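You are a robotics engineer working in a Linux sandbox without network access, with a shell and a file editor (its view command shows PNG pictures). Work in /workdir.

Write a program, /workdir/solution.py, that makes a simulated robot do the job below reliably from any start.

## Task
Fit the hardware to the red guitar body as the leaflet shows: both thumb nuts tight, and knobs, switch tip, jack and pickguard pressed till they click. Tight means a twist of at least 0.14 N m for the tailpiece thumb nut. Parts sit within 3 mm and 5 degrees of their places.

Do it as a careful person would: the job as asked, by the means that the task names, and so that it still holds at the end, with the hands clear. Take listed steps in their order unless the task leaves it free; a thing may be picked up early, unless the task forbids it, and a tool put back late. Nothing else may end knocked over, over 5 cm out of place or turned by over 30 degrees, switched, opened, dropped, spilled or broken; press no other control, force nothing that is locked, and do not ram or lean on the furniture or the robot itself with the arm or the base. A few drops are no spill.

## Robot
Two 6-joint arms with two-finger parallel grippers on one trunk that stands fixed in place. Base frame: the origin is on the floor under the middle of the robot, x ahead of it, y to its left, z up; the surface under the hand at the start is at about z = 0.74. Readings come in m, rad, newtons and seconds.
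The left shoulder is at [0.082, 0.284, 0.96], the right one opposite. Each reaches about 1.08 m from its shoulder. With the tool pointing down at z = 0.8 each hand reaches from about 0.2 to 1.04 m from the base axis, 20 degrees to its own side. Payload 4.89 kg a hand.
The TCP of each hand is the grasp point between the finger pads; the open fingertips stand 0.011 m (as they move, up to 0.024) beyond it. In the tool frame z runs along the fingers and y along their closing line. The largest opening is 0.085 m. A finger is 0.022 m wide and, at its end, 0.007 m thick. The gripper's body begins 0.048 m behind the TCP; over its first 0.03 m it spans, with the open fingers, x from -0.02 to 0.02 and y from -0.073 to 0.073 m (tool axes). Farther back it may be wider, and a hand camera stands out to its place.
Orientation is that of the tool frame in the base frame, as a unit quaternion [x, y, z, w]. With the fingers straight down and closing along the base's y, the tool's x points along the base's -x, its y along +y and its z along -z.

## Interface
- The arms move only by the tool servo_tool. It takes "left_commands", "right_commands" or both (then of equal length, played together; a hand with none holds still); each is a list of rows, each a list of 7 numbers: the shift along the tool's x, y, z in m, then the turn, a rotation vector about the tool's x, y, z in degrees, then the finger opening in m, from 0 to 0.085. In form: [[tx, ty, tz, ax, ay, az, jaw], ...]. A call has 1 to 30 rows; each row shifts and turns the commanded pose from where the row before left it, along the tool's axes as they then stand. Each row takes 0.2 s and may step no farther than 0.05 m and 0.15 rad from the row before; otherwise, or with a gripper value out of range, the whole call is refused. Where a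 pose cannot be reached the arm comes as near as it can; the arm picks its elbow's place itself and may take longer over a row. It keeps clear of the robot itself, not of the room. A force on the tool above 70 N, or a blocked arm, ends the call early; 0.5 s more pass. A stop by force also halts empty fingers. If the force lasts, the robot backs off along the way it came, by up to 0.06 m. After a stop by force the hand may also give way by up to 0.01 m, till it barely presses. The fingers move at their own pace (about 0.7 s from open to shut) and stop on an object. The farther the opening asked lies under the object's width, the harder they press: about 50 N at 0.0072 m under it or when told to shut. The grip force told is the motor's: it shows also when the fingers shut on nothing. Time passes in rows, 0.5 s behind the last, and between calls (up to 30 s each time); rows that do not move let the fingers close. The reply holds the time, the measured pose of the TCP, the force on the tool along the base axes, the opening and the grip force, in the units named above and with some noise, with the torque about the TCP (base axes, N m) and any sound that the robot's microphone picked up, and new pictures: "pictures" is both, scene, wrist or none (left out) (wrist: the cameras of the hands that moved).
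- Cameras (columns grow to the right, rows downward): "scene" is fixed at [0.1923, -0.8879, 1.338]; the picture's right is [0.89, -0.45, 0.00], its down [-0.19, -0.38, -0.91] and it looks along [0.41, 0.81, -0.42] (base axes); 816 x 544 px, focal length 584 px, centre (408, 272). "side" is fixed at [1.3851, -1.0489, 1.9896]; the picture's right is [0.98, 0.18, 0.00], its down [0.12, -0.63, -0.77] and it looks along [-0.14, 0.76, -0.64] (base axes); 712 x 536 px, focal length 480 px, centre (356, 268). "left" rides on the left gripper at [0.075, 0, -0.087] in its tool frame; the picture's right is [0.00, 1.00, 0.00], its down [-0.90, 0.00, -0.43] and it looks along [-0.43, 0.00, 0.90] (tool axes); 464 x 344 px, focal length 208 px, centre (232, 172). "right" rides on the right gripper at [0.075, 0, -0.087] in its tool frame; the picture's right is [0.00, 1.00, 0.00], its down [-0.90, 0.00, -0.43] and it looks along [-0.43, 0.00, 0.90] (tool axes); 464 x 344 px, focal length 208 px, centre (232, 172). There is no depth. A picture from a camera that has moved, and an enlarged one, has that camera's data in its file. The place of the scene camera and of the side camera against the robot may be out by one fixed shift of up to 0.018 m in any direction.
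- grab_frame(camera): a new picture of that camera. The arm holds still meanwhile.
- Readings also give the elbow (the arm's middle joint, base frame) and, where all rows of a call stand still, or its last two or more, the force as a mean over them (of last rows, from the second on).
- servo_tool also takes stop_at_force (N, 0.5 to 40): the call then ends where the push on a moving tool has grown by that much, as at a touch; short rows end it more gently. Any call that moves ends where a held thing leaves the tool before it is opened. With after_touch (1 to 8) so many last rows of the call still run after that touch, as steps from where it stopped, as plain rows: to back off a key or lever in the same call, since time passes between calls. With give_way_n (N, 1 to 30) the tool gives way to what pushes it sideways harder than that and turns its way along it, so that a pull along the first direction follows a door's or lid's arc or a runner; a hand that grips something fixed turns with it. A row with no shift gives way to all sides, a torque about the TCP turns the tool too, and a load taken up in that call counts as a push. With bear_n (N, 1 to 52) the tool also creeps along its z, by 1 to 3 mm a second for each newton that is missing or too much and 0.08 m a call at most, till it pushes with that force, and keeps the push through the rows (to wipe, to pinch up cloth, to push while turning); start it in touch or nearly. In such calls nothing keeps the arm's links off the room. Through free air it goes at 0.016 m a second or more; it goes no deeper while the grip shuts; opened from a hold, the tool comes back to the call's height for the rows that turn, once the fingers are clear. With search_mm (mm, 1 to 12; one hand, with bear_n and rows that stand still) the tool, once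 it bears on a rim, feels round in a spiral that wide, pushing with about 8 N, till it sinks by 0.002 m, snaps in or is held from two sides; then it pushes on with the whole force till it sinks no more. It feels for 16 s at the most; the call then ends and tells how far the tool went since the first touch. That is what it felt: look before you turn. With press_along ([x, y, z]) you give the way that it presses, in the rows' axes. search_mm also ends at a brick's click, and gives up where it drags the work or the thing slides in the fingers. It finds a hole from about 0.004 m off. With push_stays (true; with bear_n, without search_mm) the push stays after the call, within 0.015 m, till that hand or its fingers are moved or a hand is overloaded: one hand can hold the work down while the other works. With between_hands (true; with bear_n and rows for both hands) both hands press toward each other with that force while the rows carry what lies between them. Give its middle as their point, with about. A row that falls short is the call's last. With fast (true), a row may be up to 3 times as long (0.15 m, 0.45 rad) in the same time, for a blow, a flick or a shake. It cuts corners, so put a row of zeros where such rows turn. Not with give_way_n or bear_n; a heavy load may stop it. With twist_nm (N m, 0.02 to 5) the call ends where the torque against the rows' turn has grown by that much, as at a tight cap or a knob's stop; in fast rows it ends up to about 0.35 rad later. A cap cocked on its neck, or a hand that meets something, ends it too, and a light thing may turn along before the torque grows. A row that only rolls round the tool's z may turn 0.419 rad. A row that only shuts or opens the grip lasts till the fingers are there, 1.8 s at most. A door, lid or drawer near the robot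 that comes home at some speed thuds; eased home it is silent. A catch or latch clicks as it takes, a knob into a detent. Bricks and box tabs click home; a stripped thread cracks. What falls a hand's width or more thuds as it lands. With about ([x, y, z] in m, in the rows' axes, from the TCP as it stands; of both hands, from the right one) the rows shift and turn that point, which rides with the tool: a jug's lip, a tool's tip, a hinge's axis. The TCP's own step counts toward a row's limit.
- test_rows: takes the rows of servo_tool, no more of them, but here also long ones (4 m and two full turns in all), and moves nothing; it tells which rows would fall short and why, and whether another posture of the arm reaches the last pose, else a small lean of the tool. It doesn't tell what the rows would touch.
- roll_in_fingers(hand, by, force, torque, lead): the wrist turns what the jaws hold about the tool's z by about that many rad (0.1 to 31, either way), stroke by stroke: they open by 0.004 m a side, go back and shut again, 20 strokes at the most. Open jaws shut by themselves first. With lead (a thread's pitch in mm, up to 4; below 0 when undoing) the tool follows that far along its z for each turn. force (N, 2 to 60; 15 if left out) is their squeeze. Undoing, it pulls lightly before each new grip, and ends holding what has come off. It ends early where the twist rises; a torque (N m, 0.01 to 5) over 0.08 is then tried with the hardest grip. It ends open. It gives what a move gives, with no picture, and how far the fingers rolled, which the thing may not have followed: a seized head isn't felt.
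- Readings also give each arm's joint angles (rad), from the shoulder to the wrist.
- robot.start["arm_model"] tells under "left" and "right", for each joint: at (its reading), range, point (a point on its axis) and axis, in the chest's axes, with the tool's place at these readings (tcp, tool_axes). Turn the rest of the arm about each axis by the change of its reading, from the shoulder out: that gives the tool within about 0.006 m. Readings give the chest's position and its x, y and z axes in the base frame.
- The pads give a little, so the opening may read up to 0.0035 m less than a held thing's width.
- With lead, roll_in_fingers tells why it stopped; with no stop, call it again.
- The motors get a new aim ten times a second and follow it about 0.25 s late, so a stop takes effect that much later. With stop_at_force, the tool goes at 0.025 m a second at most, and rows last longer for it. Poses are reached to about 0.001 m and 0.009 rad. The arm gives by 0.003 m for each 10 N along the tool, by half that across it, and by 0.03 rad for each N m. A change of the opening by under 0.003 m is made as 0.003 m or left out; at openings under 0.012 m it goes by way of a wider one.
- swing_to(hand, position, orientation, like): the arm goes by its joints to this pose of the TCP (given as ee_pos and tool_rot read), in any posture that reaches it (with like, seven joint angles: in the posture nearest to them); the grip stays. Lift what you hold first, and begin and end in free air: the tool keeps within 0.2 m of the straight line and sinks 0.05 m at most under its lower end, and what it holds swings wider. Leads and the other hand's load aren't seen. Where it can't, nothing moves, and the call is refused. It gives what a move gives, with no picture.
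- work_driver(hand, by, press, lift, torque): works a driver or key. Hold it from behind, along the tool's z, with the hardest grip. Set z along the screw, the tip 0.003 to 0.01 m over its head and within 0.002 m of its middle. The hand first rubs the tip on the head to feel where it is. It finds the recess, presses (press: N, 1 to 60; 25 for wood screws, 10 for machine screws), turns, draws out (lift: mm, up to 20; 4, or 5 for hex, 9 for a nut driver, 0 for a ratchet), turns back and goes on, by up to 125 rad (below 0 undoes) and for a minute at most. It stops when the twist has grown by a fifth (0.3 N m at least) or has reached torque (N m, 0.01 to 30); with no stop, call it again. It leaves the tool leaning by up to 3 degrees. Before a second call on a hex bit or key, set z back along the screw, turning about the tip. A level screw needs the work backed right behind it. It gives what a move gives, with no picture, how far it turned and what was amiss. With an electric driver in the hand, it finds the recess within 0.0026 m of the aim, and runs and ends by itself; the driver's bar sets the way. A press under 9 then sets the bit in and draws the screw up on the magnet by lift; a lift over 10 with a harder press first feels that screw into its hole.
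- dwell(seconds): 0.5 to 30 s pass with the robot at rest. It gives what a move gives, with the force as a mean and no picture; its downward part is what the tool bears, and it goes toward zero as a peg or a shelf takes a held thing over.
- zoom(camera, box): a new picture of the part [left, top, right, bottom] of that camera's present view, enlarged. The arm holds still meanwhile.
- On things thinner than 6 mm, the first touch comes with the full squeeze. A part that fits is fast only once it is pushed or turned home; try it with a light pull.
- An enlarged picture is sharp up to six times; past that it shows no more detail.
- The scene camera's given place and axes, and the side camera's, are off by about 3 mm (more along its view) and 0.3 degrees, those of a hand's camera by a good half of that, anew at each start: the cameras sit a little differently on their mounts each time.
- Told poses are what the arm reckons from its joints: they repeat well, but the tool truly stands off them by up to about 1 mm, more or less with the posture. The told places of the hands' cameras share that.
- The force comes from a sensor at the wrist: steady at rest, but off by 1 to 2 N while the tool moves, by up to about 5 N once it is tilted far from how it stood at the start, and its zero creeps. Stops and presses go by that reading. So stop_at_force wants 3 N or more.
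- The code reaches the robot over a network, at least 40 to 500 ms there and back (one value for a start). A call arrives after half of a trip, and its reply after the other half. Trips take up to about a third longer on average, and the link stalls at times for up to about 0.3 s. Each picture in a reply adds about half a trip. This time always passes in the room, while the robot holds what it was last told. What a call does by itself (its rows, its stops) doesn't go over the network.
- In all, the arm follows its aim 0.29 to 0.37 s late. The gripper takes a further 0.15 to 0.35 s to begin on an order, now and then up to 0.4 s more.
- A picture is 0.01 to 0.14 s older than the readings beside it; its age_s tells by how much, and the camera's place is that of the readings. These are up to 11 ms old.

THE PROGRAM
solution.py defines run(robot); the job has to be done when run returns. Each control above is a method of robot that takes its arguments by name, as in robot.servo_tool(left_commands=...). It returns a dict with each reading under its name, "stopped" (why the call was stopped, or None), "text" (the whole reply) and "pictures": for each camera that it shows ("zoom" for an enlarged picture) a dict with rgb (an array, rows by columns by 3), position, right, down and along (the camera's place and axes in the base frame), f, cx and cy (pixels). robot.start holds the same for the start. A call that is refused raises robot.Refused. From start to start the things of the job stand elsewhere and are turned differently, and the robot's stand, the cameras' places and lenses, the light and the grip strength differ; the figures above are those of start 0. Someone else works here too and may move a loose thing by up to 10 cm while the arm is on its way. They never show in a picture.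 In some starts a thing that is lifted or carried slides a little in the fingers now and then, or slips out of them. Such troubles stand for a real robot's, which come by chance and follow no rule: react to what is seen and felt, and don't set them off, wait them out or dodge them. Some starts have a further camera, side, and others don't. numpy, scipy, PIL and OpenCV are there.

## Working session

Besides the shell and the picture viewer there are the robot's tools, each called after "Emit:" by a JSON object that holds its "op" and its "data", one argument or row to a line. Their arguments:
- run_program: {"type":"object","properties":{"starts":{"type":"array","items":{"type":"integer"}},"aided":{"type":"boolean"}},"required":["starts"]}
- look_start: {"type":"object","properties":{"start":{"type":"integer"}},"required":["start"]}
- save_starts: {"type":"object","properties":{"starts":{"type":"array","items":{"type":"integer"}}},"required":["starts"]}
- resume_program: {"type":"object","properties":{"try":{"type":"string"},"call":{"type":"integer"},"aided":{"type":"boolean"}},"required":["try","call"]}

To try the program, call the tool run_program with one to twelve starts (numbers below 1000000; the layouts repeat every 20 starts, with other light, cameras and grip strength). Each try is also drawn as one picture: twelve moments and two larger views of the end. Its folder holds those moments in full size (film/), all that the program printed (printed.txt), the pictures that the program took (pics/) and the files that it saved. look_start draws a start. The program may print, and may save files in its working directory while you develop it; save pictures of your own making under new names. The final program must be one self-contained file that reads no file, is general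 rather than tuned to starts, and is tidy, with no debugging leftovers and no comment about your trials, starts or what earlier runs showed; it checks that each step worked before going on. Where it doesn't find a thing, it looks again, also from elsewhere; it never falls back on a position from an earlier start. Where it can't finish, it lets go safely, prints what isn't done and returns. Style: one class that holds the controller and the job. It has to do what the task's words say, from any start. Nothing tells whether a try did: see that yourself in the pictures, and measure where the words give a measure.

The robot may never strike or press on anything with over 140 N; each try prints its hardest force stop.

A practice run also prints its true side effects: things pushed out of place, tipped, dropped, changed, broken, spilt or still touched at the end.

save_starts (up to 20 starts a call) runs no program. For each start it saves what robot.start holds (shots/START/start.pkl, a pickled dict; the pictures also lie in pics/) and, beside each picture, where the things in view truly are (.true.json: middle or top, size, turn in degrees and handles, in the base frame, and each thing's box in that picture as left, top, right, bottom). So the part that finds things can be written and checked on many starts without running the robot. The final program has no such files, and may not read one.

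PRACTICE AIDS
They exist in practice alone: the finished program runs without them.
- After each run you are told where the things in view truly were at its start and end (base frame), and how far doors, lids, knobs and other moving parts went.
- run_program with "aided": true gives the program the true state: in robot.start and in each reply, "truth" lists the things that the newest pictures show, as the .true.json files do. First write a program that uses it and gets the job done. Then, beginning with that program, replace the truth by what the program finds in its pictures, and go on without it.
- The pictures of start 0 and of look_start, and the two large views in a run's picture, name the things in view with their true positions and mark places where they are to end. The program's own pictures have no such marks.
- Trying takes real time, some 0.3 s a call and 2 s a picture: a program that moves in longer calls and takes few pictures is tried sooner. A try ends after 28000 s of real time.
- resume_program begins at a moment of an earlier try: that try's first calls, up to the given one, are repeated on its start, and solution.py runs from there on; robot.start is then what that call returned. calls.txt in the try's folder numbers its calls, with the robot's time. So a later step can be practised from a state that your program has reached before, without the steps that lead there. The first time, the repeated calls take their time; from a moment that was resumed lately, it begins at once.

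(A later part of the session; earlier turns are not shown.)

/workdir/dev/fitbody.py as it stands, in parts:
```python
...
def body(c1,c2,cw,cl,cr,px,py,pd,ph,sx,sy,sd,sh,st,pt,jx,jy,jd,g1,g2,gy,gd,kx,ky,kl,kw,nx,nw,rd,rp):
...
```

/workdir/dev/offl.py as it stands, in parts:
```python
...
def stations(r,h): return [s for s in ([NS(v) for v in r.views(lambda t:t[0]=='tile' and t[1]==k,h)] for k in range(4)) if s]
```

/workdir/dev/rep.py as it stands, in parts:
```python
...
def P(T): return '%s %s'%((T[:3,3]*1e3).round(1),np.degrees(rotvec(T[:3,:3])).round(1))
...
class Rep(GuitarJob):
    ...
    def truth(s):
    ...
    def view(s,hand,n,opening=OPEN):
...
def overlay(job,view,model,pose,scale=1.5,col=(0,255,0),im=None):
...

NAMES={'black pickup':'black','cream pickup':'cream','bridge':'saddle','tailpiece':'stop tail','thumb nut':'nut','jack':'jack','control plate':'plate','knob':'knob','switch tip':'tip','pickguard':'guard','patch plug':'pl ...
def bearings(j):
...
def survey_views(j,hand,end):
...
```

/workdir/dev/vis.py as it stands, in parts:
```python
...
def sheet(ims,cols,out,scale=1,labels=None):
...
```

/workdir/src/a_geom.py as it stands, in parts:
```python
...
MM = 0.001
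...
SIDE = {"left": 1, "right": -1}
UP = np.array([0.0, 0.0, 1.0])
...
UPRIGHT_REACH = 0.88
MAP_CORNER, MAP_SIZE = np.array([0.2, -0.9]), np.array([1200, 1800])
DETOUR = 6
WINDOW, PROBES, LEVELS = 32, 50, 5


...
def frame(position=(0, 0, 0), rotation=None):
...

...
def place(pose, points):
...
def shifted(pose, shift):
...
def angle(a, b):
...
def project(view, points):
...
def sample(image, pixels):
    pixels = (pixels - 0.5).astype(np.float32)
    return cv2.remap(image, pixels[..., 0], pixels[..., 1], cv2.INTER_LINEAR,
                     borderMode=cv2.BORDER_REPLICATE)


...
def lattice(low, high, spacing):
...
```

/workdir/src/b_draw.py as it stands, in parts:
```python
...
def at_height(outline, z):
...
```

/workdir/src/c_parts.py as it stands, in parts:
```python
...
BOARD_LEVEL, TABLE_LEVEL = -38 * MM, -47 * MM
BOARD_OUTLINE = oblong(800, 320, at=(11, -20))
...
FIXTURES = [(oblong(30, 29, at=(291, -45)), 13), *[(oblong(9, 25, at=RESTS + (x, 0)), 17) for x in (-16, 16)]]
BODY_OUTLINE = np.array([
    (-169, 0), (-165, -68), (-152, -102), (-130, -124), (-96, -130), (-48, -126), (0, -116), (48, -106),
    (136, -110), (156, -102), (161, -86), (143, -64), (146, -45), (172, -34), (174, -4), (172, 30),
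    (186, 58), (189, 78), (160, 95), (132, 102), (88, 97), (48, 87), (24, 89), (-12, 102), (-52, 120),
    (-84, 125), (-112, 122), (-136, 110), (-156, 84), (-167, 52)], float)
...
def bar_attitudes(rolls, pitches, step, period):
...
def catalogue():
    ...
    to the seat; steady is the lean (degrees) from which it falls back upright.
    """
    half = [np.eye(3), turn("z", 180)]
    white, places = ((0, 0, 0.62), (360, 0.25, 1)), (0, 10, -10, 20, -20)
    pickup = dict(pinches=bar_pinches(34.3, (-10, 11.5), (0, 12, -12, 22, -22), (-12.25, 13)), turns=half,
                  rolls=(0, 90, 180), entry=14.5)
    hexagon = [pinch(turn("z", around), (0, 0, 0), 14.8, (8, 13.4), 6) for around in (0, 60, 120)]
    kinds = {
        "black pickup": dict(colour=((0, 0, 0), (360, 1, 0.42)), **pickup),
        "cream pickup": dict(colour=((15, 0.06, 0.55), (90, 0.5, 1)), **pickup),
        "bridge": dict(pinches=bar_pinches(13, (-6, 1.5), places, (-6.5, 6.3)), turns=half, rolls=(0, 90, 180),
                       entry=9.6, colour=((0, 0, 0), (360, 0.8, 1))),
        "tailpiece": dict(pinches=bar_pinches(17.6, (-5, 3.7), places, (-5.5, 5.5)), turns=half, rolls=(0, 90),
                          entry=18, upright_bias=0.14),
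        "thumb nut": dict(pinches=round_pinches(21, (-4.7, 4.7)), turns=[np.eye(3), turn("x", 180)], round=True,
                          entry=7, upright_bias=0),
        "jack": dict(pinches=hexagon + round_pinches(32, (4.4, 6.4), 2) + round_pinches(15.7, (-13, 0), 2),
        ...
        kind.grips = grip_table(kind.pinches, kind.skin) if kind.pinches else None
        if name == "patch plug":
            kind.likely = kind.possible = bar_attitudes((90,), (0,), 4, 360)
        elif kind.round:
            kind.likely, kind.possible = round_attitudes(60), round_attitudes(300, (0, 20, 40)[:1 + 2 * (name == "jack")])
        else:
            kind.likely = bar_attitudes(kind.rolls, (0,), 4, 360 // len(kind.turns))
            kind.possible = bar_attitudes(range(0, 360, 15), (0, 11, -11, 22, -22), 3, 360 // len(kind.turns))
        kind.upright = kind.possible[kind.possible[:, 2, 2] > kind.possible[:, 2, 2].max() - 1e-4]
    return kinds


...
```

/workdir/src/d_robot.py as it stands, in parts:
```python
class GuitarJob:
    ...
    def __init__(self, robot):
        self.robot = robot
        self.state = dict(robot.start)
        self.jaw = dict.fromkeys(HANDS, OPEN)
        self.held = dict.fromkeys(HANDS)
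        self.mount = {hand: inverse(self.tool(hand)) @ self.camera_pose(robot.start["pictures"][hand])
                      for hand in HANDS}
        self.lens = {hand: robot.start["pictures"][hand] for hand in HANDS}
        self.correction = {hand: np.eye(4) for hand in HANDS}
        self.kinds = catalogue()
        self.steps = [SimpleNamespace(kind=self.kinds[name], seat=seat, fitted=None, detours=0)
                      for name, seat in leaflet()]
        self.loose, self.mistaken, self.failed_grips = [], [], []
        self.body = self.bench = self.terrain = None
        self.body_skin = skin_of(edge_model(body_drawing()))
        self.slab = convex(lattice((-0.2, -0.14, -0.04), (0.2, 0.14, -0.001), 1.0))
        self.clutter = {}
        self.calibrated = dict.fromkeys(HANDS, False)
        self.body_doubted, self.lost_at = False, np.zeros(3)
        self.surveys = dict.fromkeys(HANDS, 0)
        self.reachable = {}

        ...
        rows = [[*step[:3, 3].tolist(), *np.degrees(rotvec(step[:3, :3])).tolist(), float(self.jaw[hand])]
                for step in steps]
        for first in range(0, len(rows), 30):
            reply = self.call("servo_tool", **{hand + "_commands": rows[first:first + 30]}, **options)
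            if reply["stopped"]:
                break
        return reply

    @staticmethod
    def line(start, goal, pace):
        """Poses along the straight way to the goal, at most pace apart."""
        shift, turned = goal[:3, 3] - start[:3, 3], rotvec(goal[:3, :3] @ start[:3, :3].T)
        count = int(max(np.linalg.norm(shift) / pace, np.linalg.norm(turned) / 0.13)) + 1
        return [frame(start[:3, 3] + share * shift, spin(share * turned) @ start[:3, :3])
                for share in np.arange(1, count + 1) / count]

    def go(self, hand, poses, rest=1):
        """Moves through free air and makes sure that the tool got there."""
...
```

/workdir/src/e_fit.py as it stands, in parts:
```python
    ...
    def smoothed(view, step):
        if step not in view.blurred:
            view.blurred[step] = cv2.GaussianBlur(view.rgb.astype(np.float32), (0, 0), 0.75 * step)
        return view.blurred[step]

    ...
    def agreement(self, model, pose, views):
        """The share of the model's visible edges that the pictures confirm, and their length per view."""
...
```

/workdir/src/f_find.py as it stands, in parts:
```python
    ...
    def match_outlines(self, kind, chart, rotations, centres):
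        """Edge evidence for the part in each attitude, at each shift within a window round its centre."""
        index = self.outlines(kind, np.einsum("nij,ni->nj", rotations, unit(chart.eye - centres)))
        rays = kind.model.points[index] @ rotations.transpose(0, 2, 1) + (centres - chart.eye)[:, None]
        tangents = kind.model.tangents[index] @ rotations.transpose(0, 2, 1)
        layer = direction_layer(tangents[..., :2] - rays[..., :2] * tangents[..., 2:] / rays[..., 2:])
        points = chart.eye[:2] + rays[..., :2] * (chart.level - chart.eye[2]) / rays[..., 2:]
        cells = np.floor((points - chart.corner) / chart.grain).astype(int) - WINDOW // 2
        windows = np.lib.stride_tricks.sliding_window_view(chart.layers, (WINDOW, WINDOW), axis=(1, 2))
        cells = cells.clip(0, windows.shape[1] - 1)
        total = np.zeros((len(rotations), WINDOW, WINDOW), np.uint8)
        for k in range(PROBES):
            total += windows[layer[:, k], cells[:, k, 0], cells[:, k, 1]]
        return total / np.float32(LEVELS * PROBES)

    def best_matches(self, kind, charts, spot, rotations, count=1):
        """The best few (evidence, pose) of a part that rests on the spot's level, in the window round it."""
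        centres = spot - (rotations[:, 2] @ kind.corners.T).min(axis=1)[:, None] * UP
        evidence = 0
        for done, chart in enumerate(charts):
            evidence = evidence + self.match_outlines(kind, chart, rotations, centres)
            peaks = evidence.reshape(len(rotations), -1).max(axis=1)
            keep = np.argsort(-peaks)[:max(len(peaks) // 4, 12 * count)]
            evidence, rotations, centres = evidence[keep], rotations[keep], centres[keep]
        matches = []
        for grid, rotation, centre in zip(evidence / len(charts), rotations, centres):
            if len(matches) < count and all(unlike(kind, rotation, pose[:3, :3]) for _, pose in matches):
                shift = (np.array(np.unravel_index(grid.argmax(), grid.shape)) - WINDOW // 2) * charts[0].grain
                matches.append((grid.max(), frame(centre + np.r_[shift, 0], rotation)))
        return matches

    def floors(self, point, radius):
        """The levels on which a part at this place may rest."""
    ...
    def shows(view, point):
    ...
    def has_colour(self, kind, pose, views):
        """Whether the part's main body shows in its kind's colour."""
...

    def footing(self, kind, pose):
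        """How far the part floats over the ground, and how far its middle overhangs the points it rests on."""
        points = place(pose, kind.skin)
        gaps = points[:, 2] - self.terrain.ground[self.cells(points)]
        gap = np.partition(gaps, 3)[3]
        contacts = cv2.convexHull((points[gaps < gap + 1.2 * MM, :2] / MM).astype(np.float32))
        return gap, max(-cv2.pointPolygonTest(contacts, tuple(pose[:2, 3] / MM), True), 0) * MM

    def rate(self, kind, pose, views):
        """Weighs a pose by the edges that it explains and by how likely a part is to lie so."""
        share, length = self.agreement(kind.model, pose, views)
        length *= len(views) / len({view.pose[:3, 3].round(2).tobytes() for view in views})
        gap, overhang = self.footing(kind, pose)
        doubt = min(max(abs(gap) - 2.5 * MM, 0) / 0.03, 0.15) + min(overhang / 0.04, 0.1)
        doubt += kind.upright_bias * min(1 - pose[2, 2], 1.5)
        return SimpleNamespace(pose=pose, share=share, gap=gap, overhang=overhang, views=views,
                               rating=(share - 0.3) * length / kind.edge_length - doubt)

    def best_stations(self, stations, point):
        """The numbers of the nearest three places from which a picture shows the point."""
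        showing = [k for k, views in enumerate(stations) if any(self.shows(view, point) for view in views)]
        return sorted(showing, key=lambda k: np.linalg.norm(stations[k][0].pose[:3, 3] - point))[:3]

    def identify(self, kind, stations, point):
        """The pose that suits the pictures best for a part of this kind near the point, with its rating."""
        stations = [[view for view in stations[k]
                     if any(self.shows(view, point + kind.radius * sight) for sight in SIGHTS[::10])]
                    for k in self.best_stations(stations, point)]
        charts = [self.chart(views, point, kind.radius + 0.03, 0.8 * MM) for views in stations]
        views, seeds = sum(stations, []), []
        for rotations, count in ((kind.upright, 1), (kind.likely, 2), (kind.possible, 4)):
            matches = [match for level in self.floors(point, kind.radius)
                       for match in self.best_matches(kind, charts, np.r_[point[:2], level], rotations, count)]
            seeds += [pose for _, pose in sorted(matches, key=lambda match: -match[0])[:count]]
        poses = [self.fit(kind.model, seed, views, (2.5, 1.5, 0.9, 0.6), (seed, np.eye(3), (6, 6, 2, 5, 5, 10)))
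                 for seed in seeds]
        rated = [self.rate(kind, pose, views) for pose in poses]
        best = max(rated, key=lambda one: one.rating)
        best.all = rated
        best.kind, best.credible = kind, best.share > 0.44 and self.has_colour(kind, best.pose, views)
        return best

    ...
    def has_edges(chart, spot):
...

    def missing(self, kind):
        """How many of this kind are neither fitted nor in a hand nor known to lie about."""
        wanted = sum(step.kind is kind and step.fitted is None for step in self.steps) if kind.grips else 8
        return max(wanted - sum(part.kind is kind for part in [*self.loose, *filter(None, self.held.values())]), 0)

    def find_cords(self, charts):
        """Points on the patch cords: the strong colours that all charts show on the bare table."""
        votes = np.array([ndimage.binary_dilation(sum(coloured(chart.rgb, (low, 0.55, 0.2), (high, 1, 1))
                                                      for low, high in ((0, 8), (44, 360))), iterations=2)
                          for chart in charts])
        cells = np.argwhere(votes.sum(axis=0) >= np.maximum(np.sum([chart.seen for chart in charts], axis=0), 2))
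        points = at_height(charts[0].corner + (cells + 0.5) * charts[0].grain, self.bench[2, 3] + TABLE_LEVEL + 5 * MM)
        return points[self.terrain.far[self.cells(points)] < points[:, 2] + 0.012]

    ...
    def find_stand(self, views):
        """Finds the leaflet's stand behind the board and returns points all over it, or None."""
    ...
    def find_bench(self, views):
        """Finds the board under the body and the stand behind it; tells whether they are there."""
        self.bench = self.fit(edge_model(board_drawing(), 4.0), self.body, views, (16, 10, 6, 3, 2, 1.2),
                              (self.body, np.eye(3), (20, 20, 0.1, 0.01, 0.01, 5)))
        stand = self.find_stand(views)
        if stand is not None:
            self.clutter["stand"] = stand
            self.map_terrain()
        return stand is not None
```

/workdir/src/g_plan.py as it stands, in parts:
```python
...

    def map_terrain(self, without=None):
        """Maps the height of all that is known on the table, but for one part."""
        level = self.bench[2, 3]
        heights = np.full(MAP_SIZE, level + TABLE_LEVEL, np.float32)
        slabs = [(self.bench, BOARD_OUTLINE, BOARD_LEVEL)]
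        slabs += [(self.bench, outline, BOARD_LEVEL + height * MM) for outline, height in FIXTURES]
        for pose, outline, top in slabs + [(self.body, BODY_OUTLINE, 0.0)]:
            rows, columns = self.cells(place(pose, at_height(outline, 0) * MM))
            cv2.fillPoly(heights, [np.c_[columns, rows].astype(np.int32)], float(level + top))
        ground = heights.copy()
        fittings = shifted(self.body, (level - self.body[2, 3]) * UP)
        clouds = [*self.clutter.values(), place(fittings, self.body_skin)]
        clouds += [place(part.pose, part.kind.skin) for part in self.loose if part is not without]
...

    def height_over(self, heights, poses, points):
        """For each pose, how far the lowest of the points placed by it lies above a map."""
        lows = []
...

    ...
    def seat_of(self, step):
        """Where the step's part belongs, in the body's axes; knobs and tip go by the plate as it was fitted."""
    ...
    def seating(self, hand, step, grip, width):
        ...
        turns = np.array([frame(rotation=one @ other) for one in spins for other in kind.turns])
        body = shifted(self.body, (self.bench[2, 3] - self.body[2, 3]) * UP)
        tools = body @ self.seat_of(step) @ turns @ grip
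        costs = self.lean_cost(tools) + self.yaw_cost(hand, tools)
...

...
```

View /workdir/view/o.png

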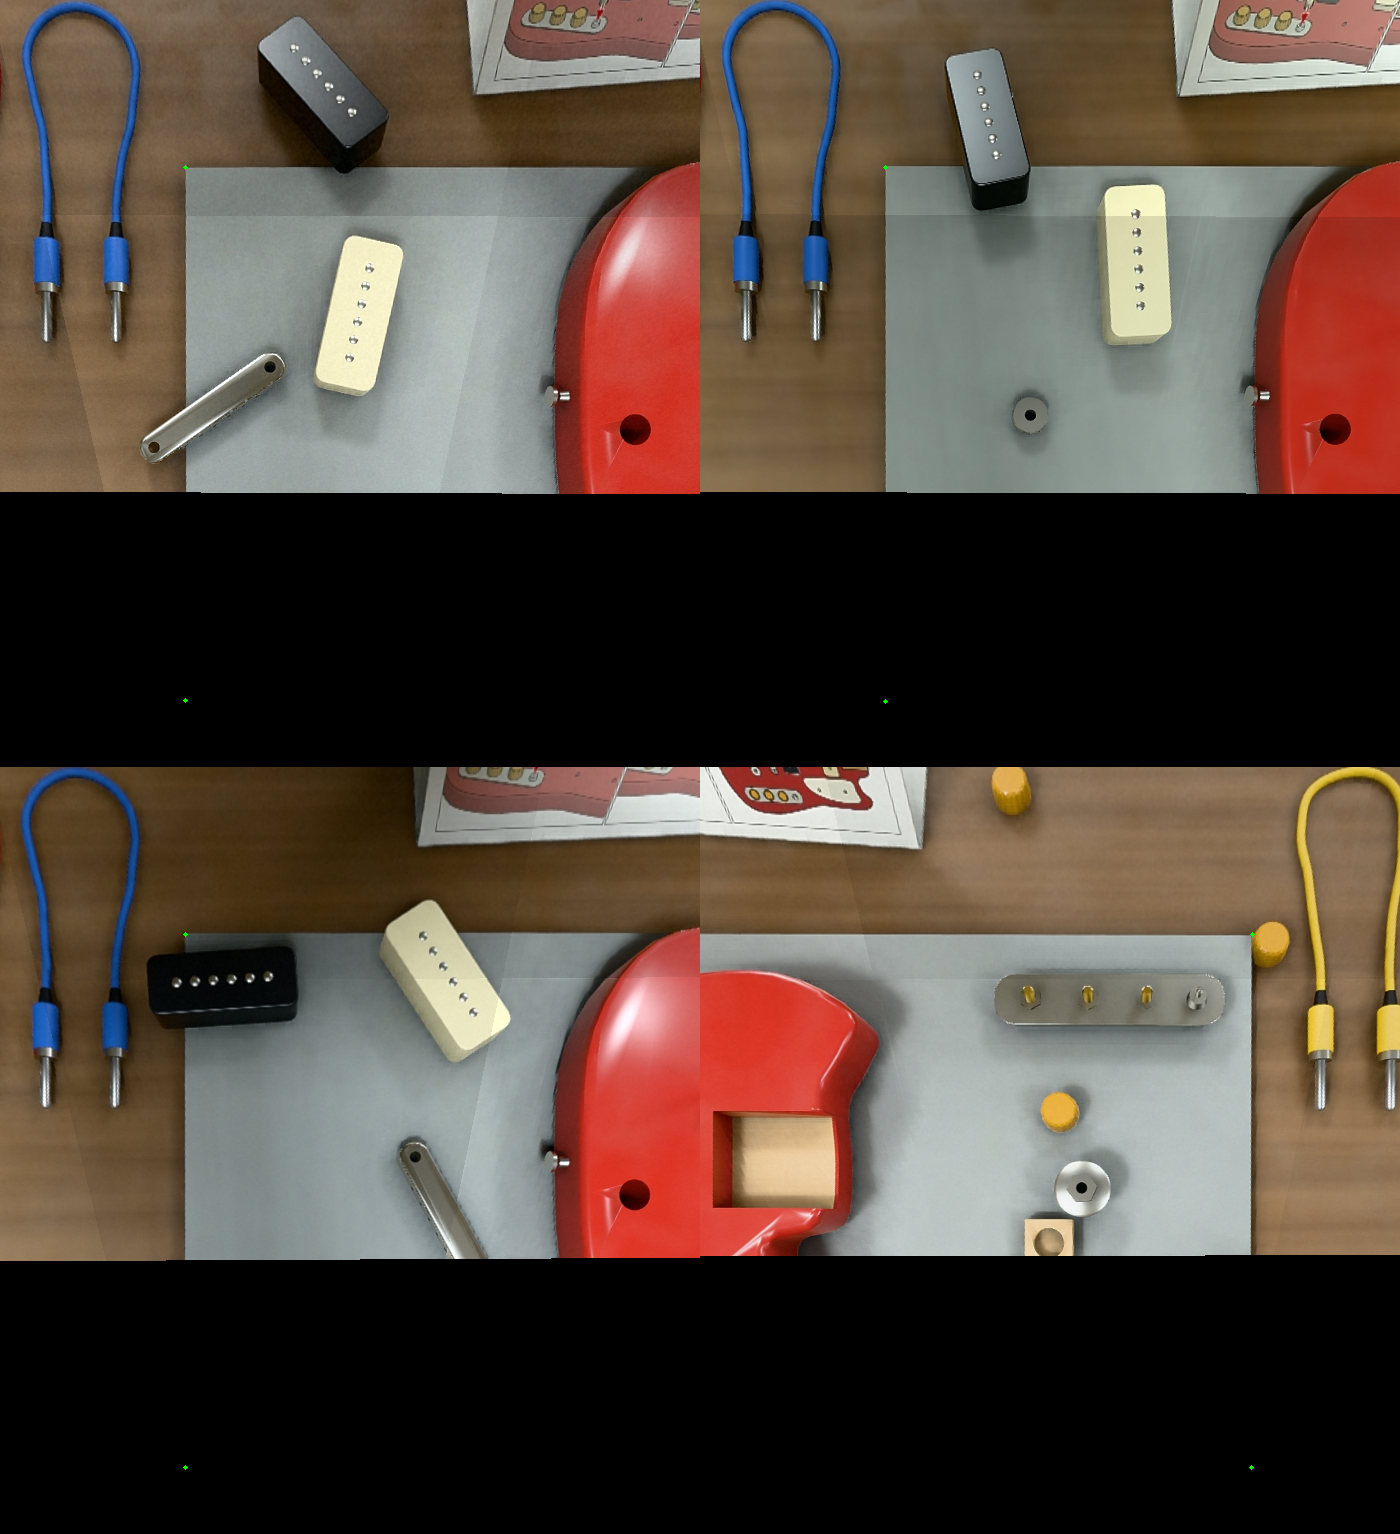

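```bash
cd /workdir && python3 - <<'E'
import re
def sub(f,old,new):
    s=open(f).read(); assert s.count(old)==1,(f,s.count(old),old[:60]); open(f,'w').write(s.replace(old,new))
def cut(f,a,b,new):
    s=open(f).read(); i=s.index(a); k=s.index(b,i) if b else len(s); open(f,'w').write(s[:i]+new+s[k:])
F='src/f_find.py'
sub(F,"        return total / np.float32(LEVELS * PROBES)","        return total")
sub(F,"""        evidence = 0
        for done, chart in enumerate(charts):
            evidence = evidence + self.match_outlines(kind, chart, rotations, centres)""","""        evidence = np.zeros((len(rotations), WINDOW, WINDOW), np.uint16)
        for chart in charts:
            evidence += self.match_outlines(kind, chart, rotations, centres)""")
sub(F,"zip(evidence / len(charts), rotations, centres)","zip(evidence, rotations, centres)")
sub(F,"matches.append((grid.max(), frame(centre + np.r_[shift, 0], rotation)))","matches.append((grid.max() / (LEVELS * PROBES * len(charts)),\n                                frame(centre + np.r_[shift, 0], rotation)))")
cut(F,"    def footing(","    def best_stations(",'''    def footing(self, kind, pose):
        """How far the part floats over the ground, and how far its middle overhangs the points it rests on."""
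        points = place(pose, kind.skin)
        least, most = (points[:, 2] - ground[self.cells(points)] for ground in self.terrain.ground_limits[::-1])
        gap = np.clip(0, np.partition(least, 3)[3], np.partition(most, 3)[3])
        contacts = cv2.convexHull((points[least < gap + 1.5 * MM, :2] / MM).astype(np.float32))
        return gap, max(-cv2.pointPolygonTest(contacts, tuple(pose[:2, 3] / MM), True), 0) * MM

    def rate(self, kind, pose, views):
        """A sighting: a pose weighed by the edges that it explains and by how likely a part is to lie so."""
        share, length = self.agreement(kind.model, pose, views)
        length *= len(views) / len({view.pose[:3, 3].round(2).tobytes() for view in views})
        gap, overhang = self.footing(kind, pose)
        doubt = min(max(abs(gap) - 2.5 * MM, 0) / 0.03, 0.15) + min(overhang / 0.04, 0.1)
        doubt += kind.upright_bias * min(1 - pose[2, 2], 1.5)
        return SimpleNamespace(kind=kind, pose=pose, share=share, sure=False,
                               rating=(share - 0.3) * min(length / kind.edge_length, 1.2) - doubt)

''')
cut(F,"        rated = [self.rate(kind, pose, views) for pose in poses]","    @staticmethod\n    def has_edges",'''        best = max((self.rate(kind, pose, views) for pose in poses), key=lambda one: one.rating)
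        return best if best.share > 0.44 and best.rating > 0.08 and self.has_colour(kind, best.pose, views) else None

    def candidates(self, kind, stations, matches, tried):
        """Yields the vacant places not tried yet that look like this kind of part, the likeliest first."""
        mistaken = [point for other, point in self.mistaken if other is kind]
        for evidence, pose in sorted(matches, key=lambda match: -match[0]):
            point = pose[:3, 3]
            views = sum((stations[k] for k in self.best_stations(stations, point)), [])
            if (evidence > 0.4 and all(np.linalg.norm(point - other) > 0.016 for other in tried + mistaken)
                    and self.is_vacant(kind, pose, 10 * MM) and self.has_colour(kind, pose, views)):
                tried.append(point)
                yield point

    def is_vacant(self, kind, pose, tolerance):
        """Whether a part could lie so without cutting deeply into anything on the map."""
        points = place(pose, kind.skin)
        cells = self.cells(points)
        depth = np.maximum(self.terrain.things[cells] - 2 * MM, self.terrain.ground[cells] - tolerance) - points[:, 2]
        return (depth > 0).mean() < 0.2

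    def may_lie(self, kind, point):
        """A part is looked for on the body only if one of its kind was lost there."""
        if self.terrain.ground[self.cells(point)] < self.bench[2, 3] - 0.01:
            return True
        return kind is self.lost.kind and np.linalg.norm((point - self.lost.point)[:2]) < 0.12

    def rough_matches(self, kind, spots):
        """Yields the best match at each spot for each level on which the part may rest there."""
        for spot, charts in spots:
            levels = self.floors(spot, max(kind.radius, 0.02))
            for level in levels[levels < self.bench[2, 3] - 0.01 * (kind is not self.lost.kind)]:
                rotations = kind.propped if level < levels[-1] else kind.likely
                for evidence, pose in self.best_matches(kind, charts, np.r_[spot[:2], level], rotations):
                    if self.may_lie(kind, pose[:3, 3]):
                        yield evidence, pose

    def find_parts(self, stations, low, high):
        """Looks for all things that are not accounted for in a stretch of the table (bench axes)."""
        spots = place(self.bench, at_height(lattice(low, high, 0.04), BOARD_LEVEL + 0.008))
        middle = (spots.min(axis=0) + spots.max(axis=0)) / 2
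        charts = [self.chart(views, middle, np.abs(spots - middle).max() + 0.1, 1.3 * MM) for views in stations]
        spots = [(spot, [charts[k] for k in self.best_stations(stations, spot)]) for spot in spots
                 if self.terrain.near[self.cells(spot)] < self.bench[2, 3] + 0.03]
        spots = [(spot, chosen) for spot, chosen in spots if any(self.has_edges(chart, spot) for chart in chosen)]
        matches = {kind.name: list(self.rough_matches(kind, spots)) for kind in filter(self.missing, self.kinds.values())}
        tried = {name: [] for name in matches}
        for extra in (1, 4):
            self.assign(CLEAR)
            for kind in [kind for kind in self.kinds.values() if kind.name in matches and self.missing(kind)]:
                points = self.candidates(kind, stations, matches[kind.name], tried[kind.name])
                found = [self.identify(kind, stations, point)
                         for point in itertools.islice(points, self.missing(kind) + extra)]
                self.sightings += [one for one in found if one and self.may_lie(kind, one.pose[:3, 3])]
        self.assign()
        return charts

    @staticmethod
    def weight(sighting):
        return sighting.sure + sighting.share + sighting.rating + 0.3 * sighting.kind.edge_length

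    def assign(self, least=0.0):
        """Picks the best sightings that go together as the loose things on the table."""
        self.loose = []
        self.map_terrain()
        for one in sorted(self.sightings, key=self.weight, reverse=True):
            wanted = self.wanted(one.kind) > sum(part.kind is one.kind for part in self.loose)
            if one.sure or (wanted and one.rating > least and self.is_vacant(one.kind, one.pose, 6 * MM)):
                self.loose.append(one)
                self.map_terrain()

''')
cut(F,"    def missing(self","    def find_cords",'''    def wanted(self, kind):
        """How many of this kind may still lie about."""
        count = sum(step.kind is kind and step.fitted is None for step in self.steps) if kind.grips else 8
        return count - sum(held.kind is kind for held in self.held.values() if held)

    def missing(self, kind):
        """How many of this kind have not been seen clearly."""
        clear = sum(part.kind is kind and (part.sure or part.rating > CLEAR) for part in self.loose)
        return max(self.wanted(kind) - clear, 0)

''')
sub('src/a_geom.py',"WINDOW, PROBES, LEVELS = 32, 50, 5","WINDOW, PROBES, LEVELS = 32, 50, 5\nCLEAR = 0.3")
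sub('src/d_robot.py',"        self.loose, self.mistaken, self.failed_grips = [], [], []","        self.sightings, self.loose, self.mistaken, self.failed_grips = [], [], [], []")
sub('src/d_robot.py',"        self.body_doubted, self.lost_at = False, np.zeros(3)","        self.body_doubted, self.lost = False, SimpleNamespace(kind=None, point=np.zeros(3))")
sub('src/c_parts.py','''        kind.upright = kind.possible[''','''        kind.propped = kind.likely
        if not kind.round:
            leaning = bar_attitudes((0, 16, -16), (0, 11, -11, 20, -20), 4, 360 // len(kind.turns))
            kind.propped = np.vstack([kind.likely, leaning])
        kind.upright = kind.possible[''')
sub('src/c_parts.py','((0, 0, 0), (360, 1, 0.42))','((0, 0, 0), (360, 1, 0.54))')
G='src/g_plan.py'
cut(G,"    def map_terrain(","    def height_over(",'''    def map_ground(self):
        """Maps the heights of table, board and body, also with their edges drawn in and pushed out a little."""
        level = self.bench[2, 3]
        ground = np.full(MAP_SIZE, level + TABLE_LEVEL, np.float32)
        slabs = [(self.bench, BOARD_OUTLINE, BOARD_LEVEL)]
        slabs += [(self.bench, outline, BOARD_LEVEL + height * MM) for outline, height in FIXTURES]
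        for pose, outline, top in slabs + [(self.body, BODY_OUTLINE, 0.0)]:
            rows, columns = self.cells(place(pose, at_height(outline, 0) * MM))
            cv2.fillPoly(ground, [np.c_[columns, rows].astype(np.int32)], float(level + top))
        limits = [grow(ground, np.ones((5, 5), np.uint8)) for grow in (cv2.erode, cv2.dilate)]
        self.terrain = SimpleNamespace(ground=ground, ground_limits=limits)

    def map_terrain(self, without=None):
        """Maps the height of all that is known on the table, but for one part."""
        fittings = self.body_on_map()
        clouds = [*self.clutter.values(), place(fittings, self.body_skin)]
        clouds += [place(part.pose, part.kind.skin) for part in self.loose if part is not without]
        clouds += [place(fittings @ step.fitted, step.kind.skin) for step in self.steps if step.fitted is not None]
        points, terrain = np.vstack(clouds), self.terrain
        things = np.zeros(MAP_SIZE, np.float32)
        np.maximum.at(things, self.cells(points), points[:, 2].astype(np.float32))
        heights = np.maximum(things, terrain.ground)
        terrain.things, terrain.near, terrain.wide, terrain.far = (
            cv2.dilate(layer, np.ones((size, size), np.uint8))
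            for layer, size in ((things, 3), (heights, 3), (heights, 7), (heights, 19)))

    def body_on_map(self):
        return shifted(self.body, (self.bench[2, 3] - self.body[2, 3]) * UP)

''')
sub(G,"""        body = shifted(self.body, (self.bench[2, 3] - self.body[2, 3]) * UP)
        tools = body @ self.seat_of(step) @ turns @ grip""","""        tools = self.body_on_map() @ self.seat_of(step) @ turns @ grip""")
sub(F,"        stand = self.find_stand(views)\n","        self.map_ground()\n        stand = self.find_stand(views)\n")
E
cat > dev/t_survey.py <<'E'
exec(open('/workdir/dev/rep.py').read())
import resource
def ends(j):
    z=j.zooms; return z[6+23], z[6+47] if len(z)>53 else None
def do(j,hand,end):
    side = np.sign(j.bench[1, 0]) * SIDE[hand]; e=sorted((-0.02 * side, 0.54 * side))
    j.find_parts(survey_views(j,hand,end),(e[0],-0.25),(e[1],0.3))
for run in sys.argv[1:]:
    j=Rep(run); bearings(j); a,b=ends(j); t=time.process_time(); do(j,'left',a)
    if b: do(j,'right',b)
    T=j.truth(); out=[]; used=set()
    for k in j.kinds.values():
        if not k.grips: continue
        for u in T:
            if NAMES[k.name] in u['name'] and 'size' in u and (b or u['centre'][1]>0):
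                m=[p for p in j.loose if p.kind is k and np.linalg.norm(p.pose[:3,3]-u['centre'])<0.006]
                if m: used.add(id(m[0])); out.append('%.2f'%m[0].rating+('' if abs(min(angle((m[0].pose[:3,:3]@s)[:,2],UP) for s in k.turns)-min(u['tilt'],180-u['tilt'] if k.name=='thumb nut' else 999))<16 else '(TILT %s %d/%d)'%(k.name,angle(m[0].pose[:3,2],UP),u['tilt'])))
                else: out.append('MISS %s %s t%d %s'%(k.name,np.array(u['centre'])*1e3,u['tilt'],['%s %.2f/%.2f'%(p.kind.name,p.share,p.rating) for p in j.sightings if np.linalg.norm(p.pose[:3,3]-u['centre'])<0.02]))
    print(run,'%.0fs %dMB'%(time.process_time()-t,resource.getrusage(0).ru_maxrss//1000),' '.join(out),'| FALSE',['%s %s %.2f/%.2f'%(p.kind.name,(p.pose[:3,3]*1e3).round(),p.share,p.rating) for p in j.loose if p.kind.grips and id(p) not in used],'plugs',sum(not p.kind.grips for p in j.loose),flush=True)
E
export OMP_NUM_THREADS=1 OPENBLAS_NUM_THREADS=1; (python3 dev/t_survey.py 011_start{100,101,102,103,104,105} > /tmp/a.txt 2>&1 &  python3 dev/t_survey.py 011_start{106,108,109,110,111,112} > /tmp/b.txt 2>&1; wait); cat /tmp/a.txt /tmp/b.txt
```

```text
Still running in the background as job /tmp/bash_jobs.1000/f0a595b8d2f0 (pid 3942).
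```

```bash
cat /tmp/a.txt /tmp/b.txt
```

```text
011_start100 90s 461MB 0.34 0.57 0.55 0.36 0.37 0.28 0.36 0.41 0.44 0.34 0.31 0.40 0.50 | FALSE [] plugs 7
011_start101 77s 465MB 0.37 0.42 0.37 0.38 0.27 0.35 0.47 0.44 0.35 0.45 0.35 0.38 0.71 | FALSE [] plugs 7
011_start102 57s 465MB 0.46 0.49 0.32 0.23 MISS thumb nut [542. 162. 750.] t90 ['switch tip 0.62/0.23'] 0.39 | FALSE ['switch tip [541. 162. 749.] 0.62/0.23', 'pickguard [918. -10. 763.] 0.52/0.08'] plugs 4
011_start103 89s 465MB 0.42 0.49 0.48 0.34 0.38 0.12 0.40 0.56 0.26 0.33 0.39 0.47 0.52 | FALSE [] plugs 7
011_start104 47s 465MB 0.42 0.51 0.41 0.22 0.40 0.29 | FALSE ['pickguard [923.  -1. 764.] 0.56/0.13'] plugs 4
011_start105 85s 465MB 0.61 0.59 0.39 0.27 0.51 0.14 0.52 0.53 0.30 0.30 0.24 0.63 0.60 | FALSE [] plugs 7
011_start106 101s 458MB 0.39 0.50 0.51 0.21 0.37 0.33 0.40 0.57 0.31 0.48 0.34 0.42 0.51 | FALSE [] plugs 7
011_start108 93s 464MB 0.57 0.57 0.25 MISS tailpiece [668. 391. 754.] t10 [] 0.34 0.39 0.49 0.62 0.30 0.36 0.35 0.48 0.61 | FALSE [] plugs 7
011_start109 94s 466MB 0.35 0.52 0.39 0.32 0.25 0.27 0.35 0.43 0.26 0.29 0.26 0.38 0.62 | FALSE [] plugs 7
011_start110 78s 469MB 0.47 0.58 0.44 0.41 0.25 0.33 0.42 0.42 0.44 0.30 0.37 0.50 0.41 | FALSE [] plugs 7
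011_start111 81s 473MB 0.44 0.56 0.50(TILT bridge 21/0) 0.16 0.27 0.37 0.36 0.41 0.25 0.28 0.26 0.47 0.64 | FALSE [] plugs 7
011_start112 93s 473MB 0.61 0.56 0.56 0.26 0.42 0.39 0.40 0.56 0.28 0.32 0.26 0.60 0.57 | FALSE [] plugs 7
```

```bash
cd /workdir && cat > dev/ed.py <<'E'
def sub(f,old,new):
    f='/workdir/src/'+f if not f.startswith(('/','dev/')) else f
    s=open(f).read(); assert s.count(old)==1,(f,s.count(old),old[:60]); open(f,'w').write(s.replace(old,new))
def cut(f,a,b,new):
    f='/workdir/src/'+f if not f.startswith(('/','dev/')) else f
    s=open(f).read(); assert s.count(a)==1,(f,s.count(a),a); i=s.index(a); k=s.index(b,i) if b else len(s); open(f,'w').write(s[:i]+new+s[k:])
E
python3 - <<'E'
exec(open('/workdir/dev/ed.py').read())
sub('e_fit.py',"cv2.GaussianBlur(view.rgb.astype(np.float32), (0, 0), 0.75 * step)","cv2.GaussianBlur(np.ascontiguousarray(view.rgb), (0, 0), 0.75 * step)")
sub('a_geom.py',"""                     borderMode=cv2.BORDER_REPLICATE)""","""                     borderMode=cv2.BORDER_REPLICATE).astype(np.float32)""")
sub('a_geom.py',"np.array([0.2, -0.9]), np.array([1200, 1800])","np.array([0.3, -0.8]), np.array([1000, 1600])")
E
python3 - <<'E'
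exec(open('/workdir/dev/rep.py').read())
ims=[];lab=[]
for st,name,pt in ((108,'tailpiece',(668,391,754)),(111,'tailpiece',(545,177,752)),(102,'thumb nut',(542,162,750)),(105,'thumb nut',(642,278,750))):
    j=Rep('011_start%d'%st); bearings(j); S=survey_views(j,'left',37); k=j.kinds[name]; pt=np.array(pt)*MM
    rate=j.rate; got=[]
    j.rate=lambda *a:(got.append(rate(*a)),got[-1])[1]
    r=j.identify(k,S,pt); print(st,name,[('%.2f/%.2f t%.0f'%(g.share,g.rating,angle(g.pose[:3,2],UP))) for g in got],r is not None)
    b=max(got,key=lambda g:g.rating); n=0
    for kk in j.best_stations(S,pt):
        v=[v for v in S[kk] if j.shows(v,pt)][0]; u=project(v,pt); R=int(k.radius*v.f/np.linalg.norm(pt-v.pose[:3,3])*1.3); sc=170/R
        for ov in (0,1):
            im=overlay(j,v,k.model,b.pose,sc) if ov else cv2.resize(v.rgb,None,fx=sc,fy=sc,interpolation=cv2.INTER_CUBIC)
            im=cv2.getRectSubPix(im,(340,340),tuple(u*sc))
            if n<4: ims.append(im); n+=1
    ims+= [ims[-1]*0]*(4-n)
sheet(ims,4,'view/o.png')
E
```

```text
108 tailpiece ['0.46/0.03 t4', '0.52/0.03 t10', '0.48/0.15 t7', '0.56/-0.05 t161', '0.62/0.25 t15', '0.46/-0.21 t160', '0.46/-0.04 t138'] True
111 tailpiece ['0.59/0.13 t9', '0.59/0.13 t9', '0.48/0.05 t4', '0.57/-0.10 t167', '0.59/-0.13 t178', '0.54/-0.12 t173', '0.52/0.04 t133'] True
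102 thumb nut ['0.37/0.06 t6', '0.49/0.07 t87', '0.46/0.10 t117', '0.49/0.07 t93', '0.46/0.10 t63', '0.35/0.05 t6', '0.34/0.03 t135'] True
105 thumb nut ['0.39/-0.17 t4', '0.67/0.14 t85', '0.50/0.13 t77', '0.52/0.08 t92', '0.50/0.12 t77', '0.37/0.06 t173', '0.44/0.09 t113'] True
```

View /workdir/view/o.png

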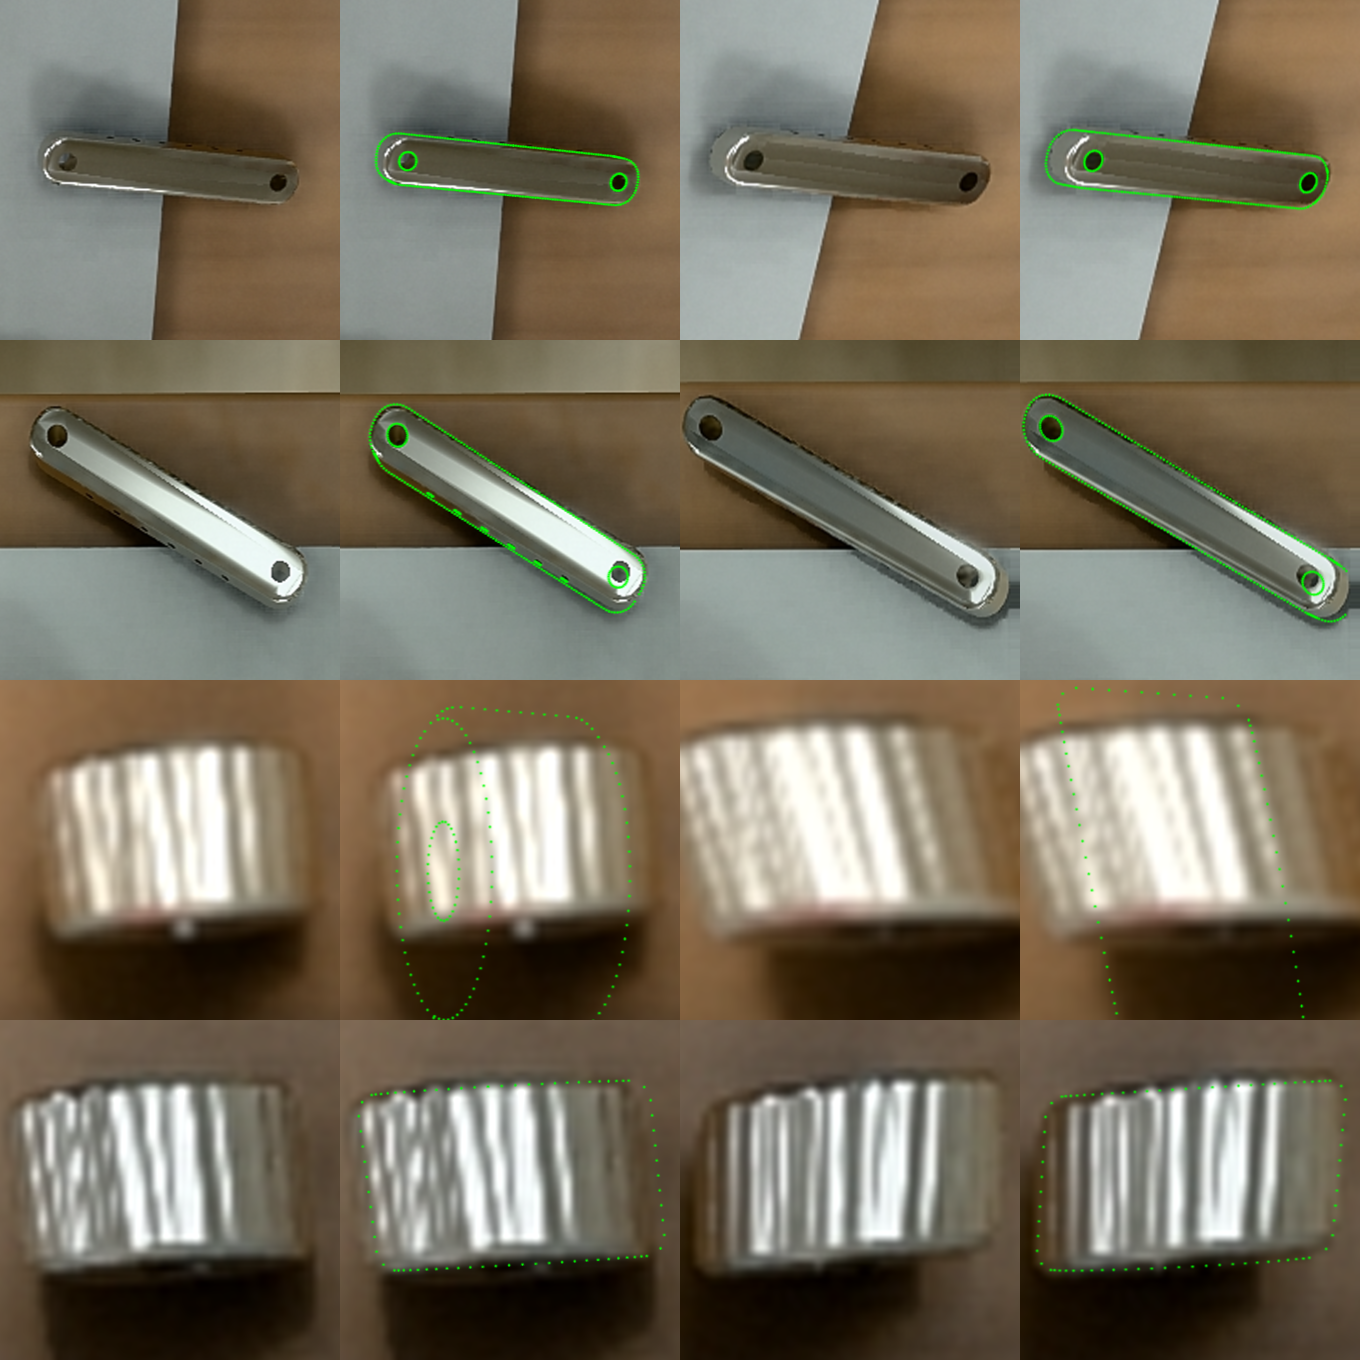

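```bash
cd /workdir && python3 - <<'E'
exec(open('/workdir/dev/rep.py').read())
import resource
j=Rep('011_start108'); bearings(j); S=survey_views(j,'left',37); print(resource.getrusage(0).ru_maxrss//1000)
idf=j.identify; pt=np.array((668,391,754))*MM
def identify(k,st,p):
    t=time.time(); r=idf(k,st,p)
    if k.name=='tailpiece': print((p*1e3).round(),r and ('%.2f/%.2f'%(r.share,r.rating),P(r.pose)),'%.1fs'%(time.time()-t),resource.getrusage(0).ru_maxrss//1000)
    return r
j.identify=identify
rm=j.rough_matches
def rough(k,sp):
    t=time.time(); r=list(rm(k,sp)); print(k.name,len(r),'%.1fs'%(time.time()-t),resource.getrusage(0).ru_maxrss//1000)
    if k.name=='tailpiece':
        for e,p in sorted(r,key=lambda m:-m[0])[:8]: print('  %.2f'%e,P(p))
    return r
j.rough_matches=rough
side = np.sign(j.bench[1, 0]); e=sorted((-0.02 * side, 0.54 * side))
j.find_parts(S,(e[0],-0.25),(e[1],0.3)); print(resource.getrusage(0).ru_maxrss//1000)
E
```

```text
202
black pickup 191 2.0s 329
cream pickup 191 1.9s 329
bridge 190 2.1s 329
tailpiece 204 2.3s 329
  0.62 [816.6 398.5 756.3] [15.6 11.5  2.4]
  0.61 [920.3 146.4 757.8] [64.3 76.6 76.6]
  0.61 [821.8 394.6 757.8] [90.  0.  0.]
  0.60 [925.5 143.8 748.8] [64.3 76.6 76.6]
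  0.60 [925.4 147.3 748.8] [64.3 76.6 76.6]
  0.60 [933.3  83.  748. ] [-11.3 -14.5 103.2]
  0.59 [920.2 147.3 757.8] [64.3 76.6 76.6]
  0.58 [933.4  65.2 755.2] [ 10.4  -7.5 107.6]
thumb nut 167 0.4s 329
jack 167 0.4s 329
control plate 212 7.4s 329
knob 168 0.4s 329
switch tip 170 0.3s 329
pickguard 210 7.7s 329
patch plug 209 0.6s 329
[817. 398. 756.] None 0.9s 329
[915. 109. 758.] None 0.6s 329
[936.  17. 758.] None 0.5s 394
[857. 423. 749.] None 0.8s 394
[777. 397. 762.] None 0.9s 394
[546. 277. 763.] None 0.7s 394
[815. 424. 758.] None 0.9s 394
394
```

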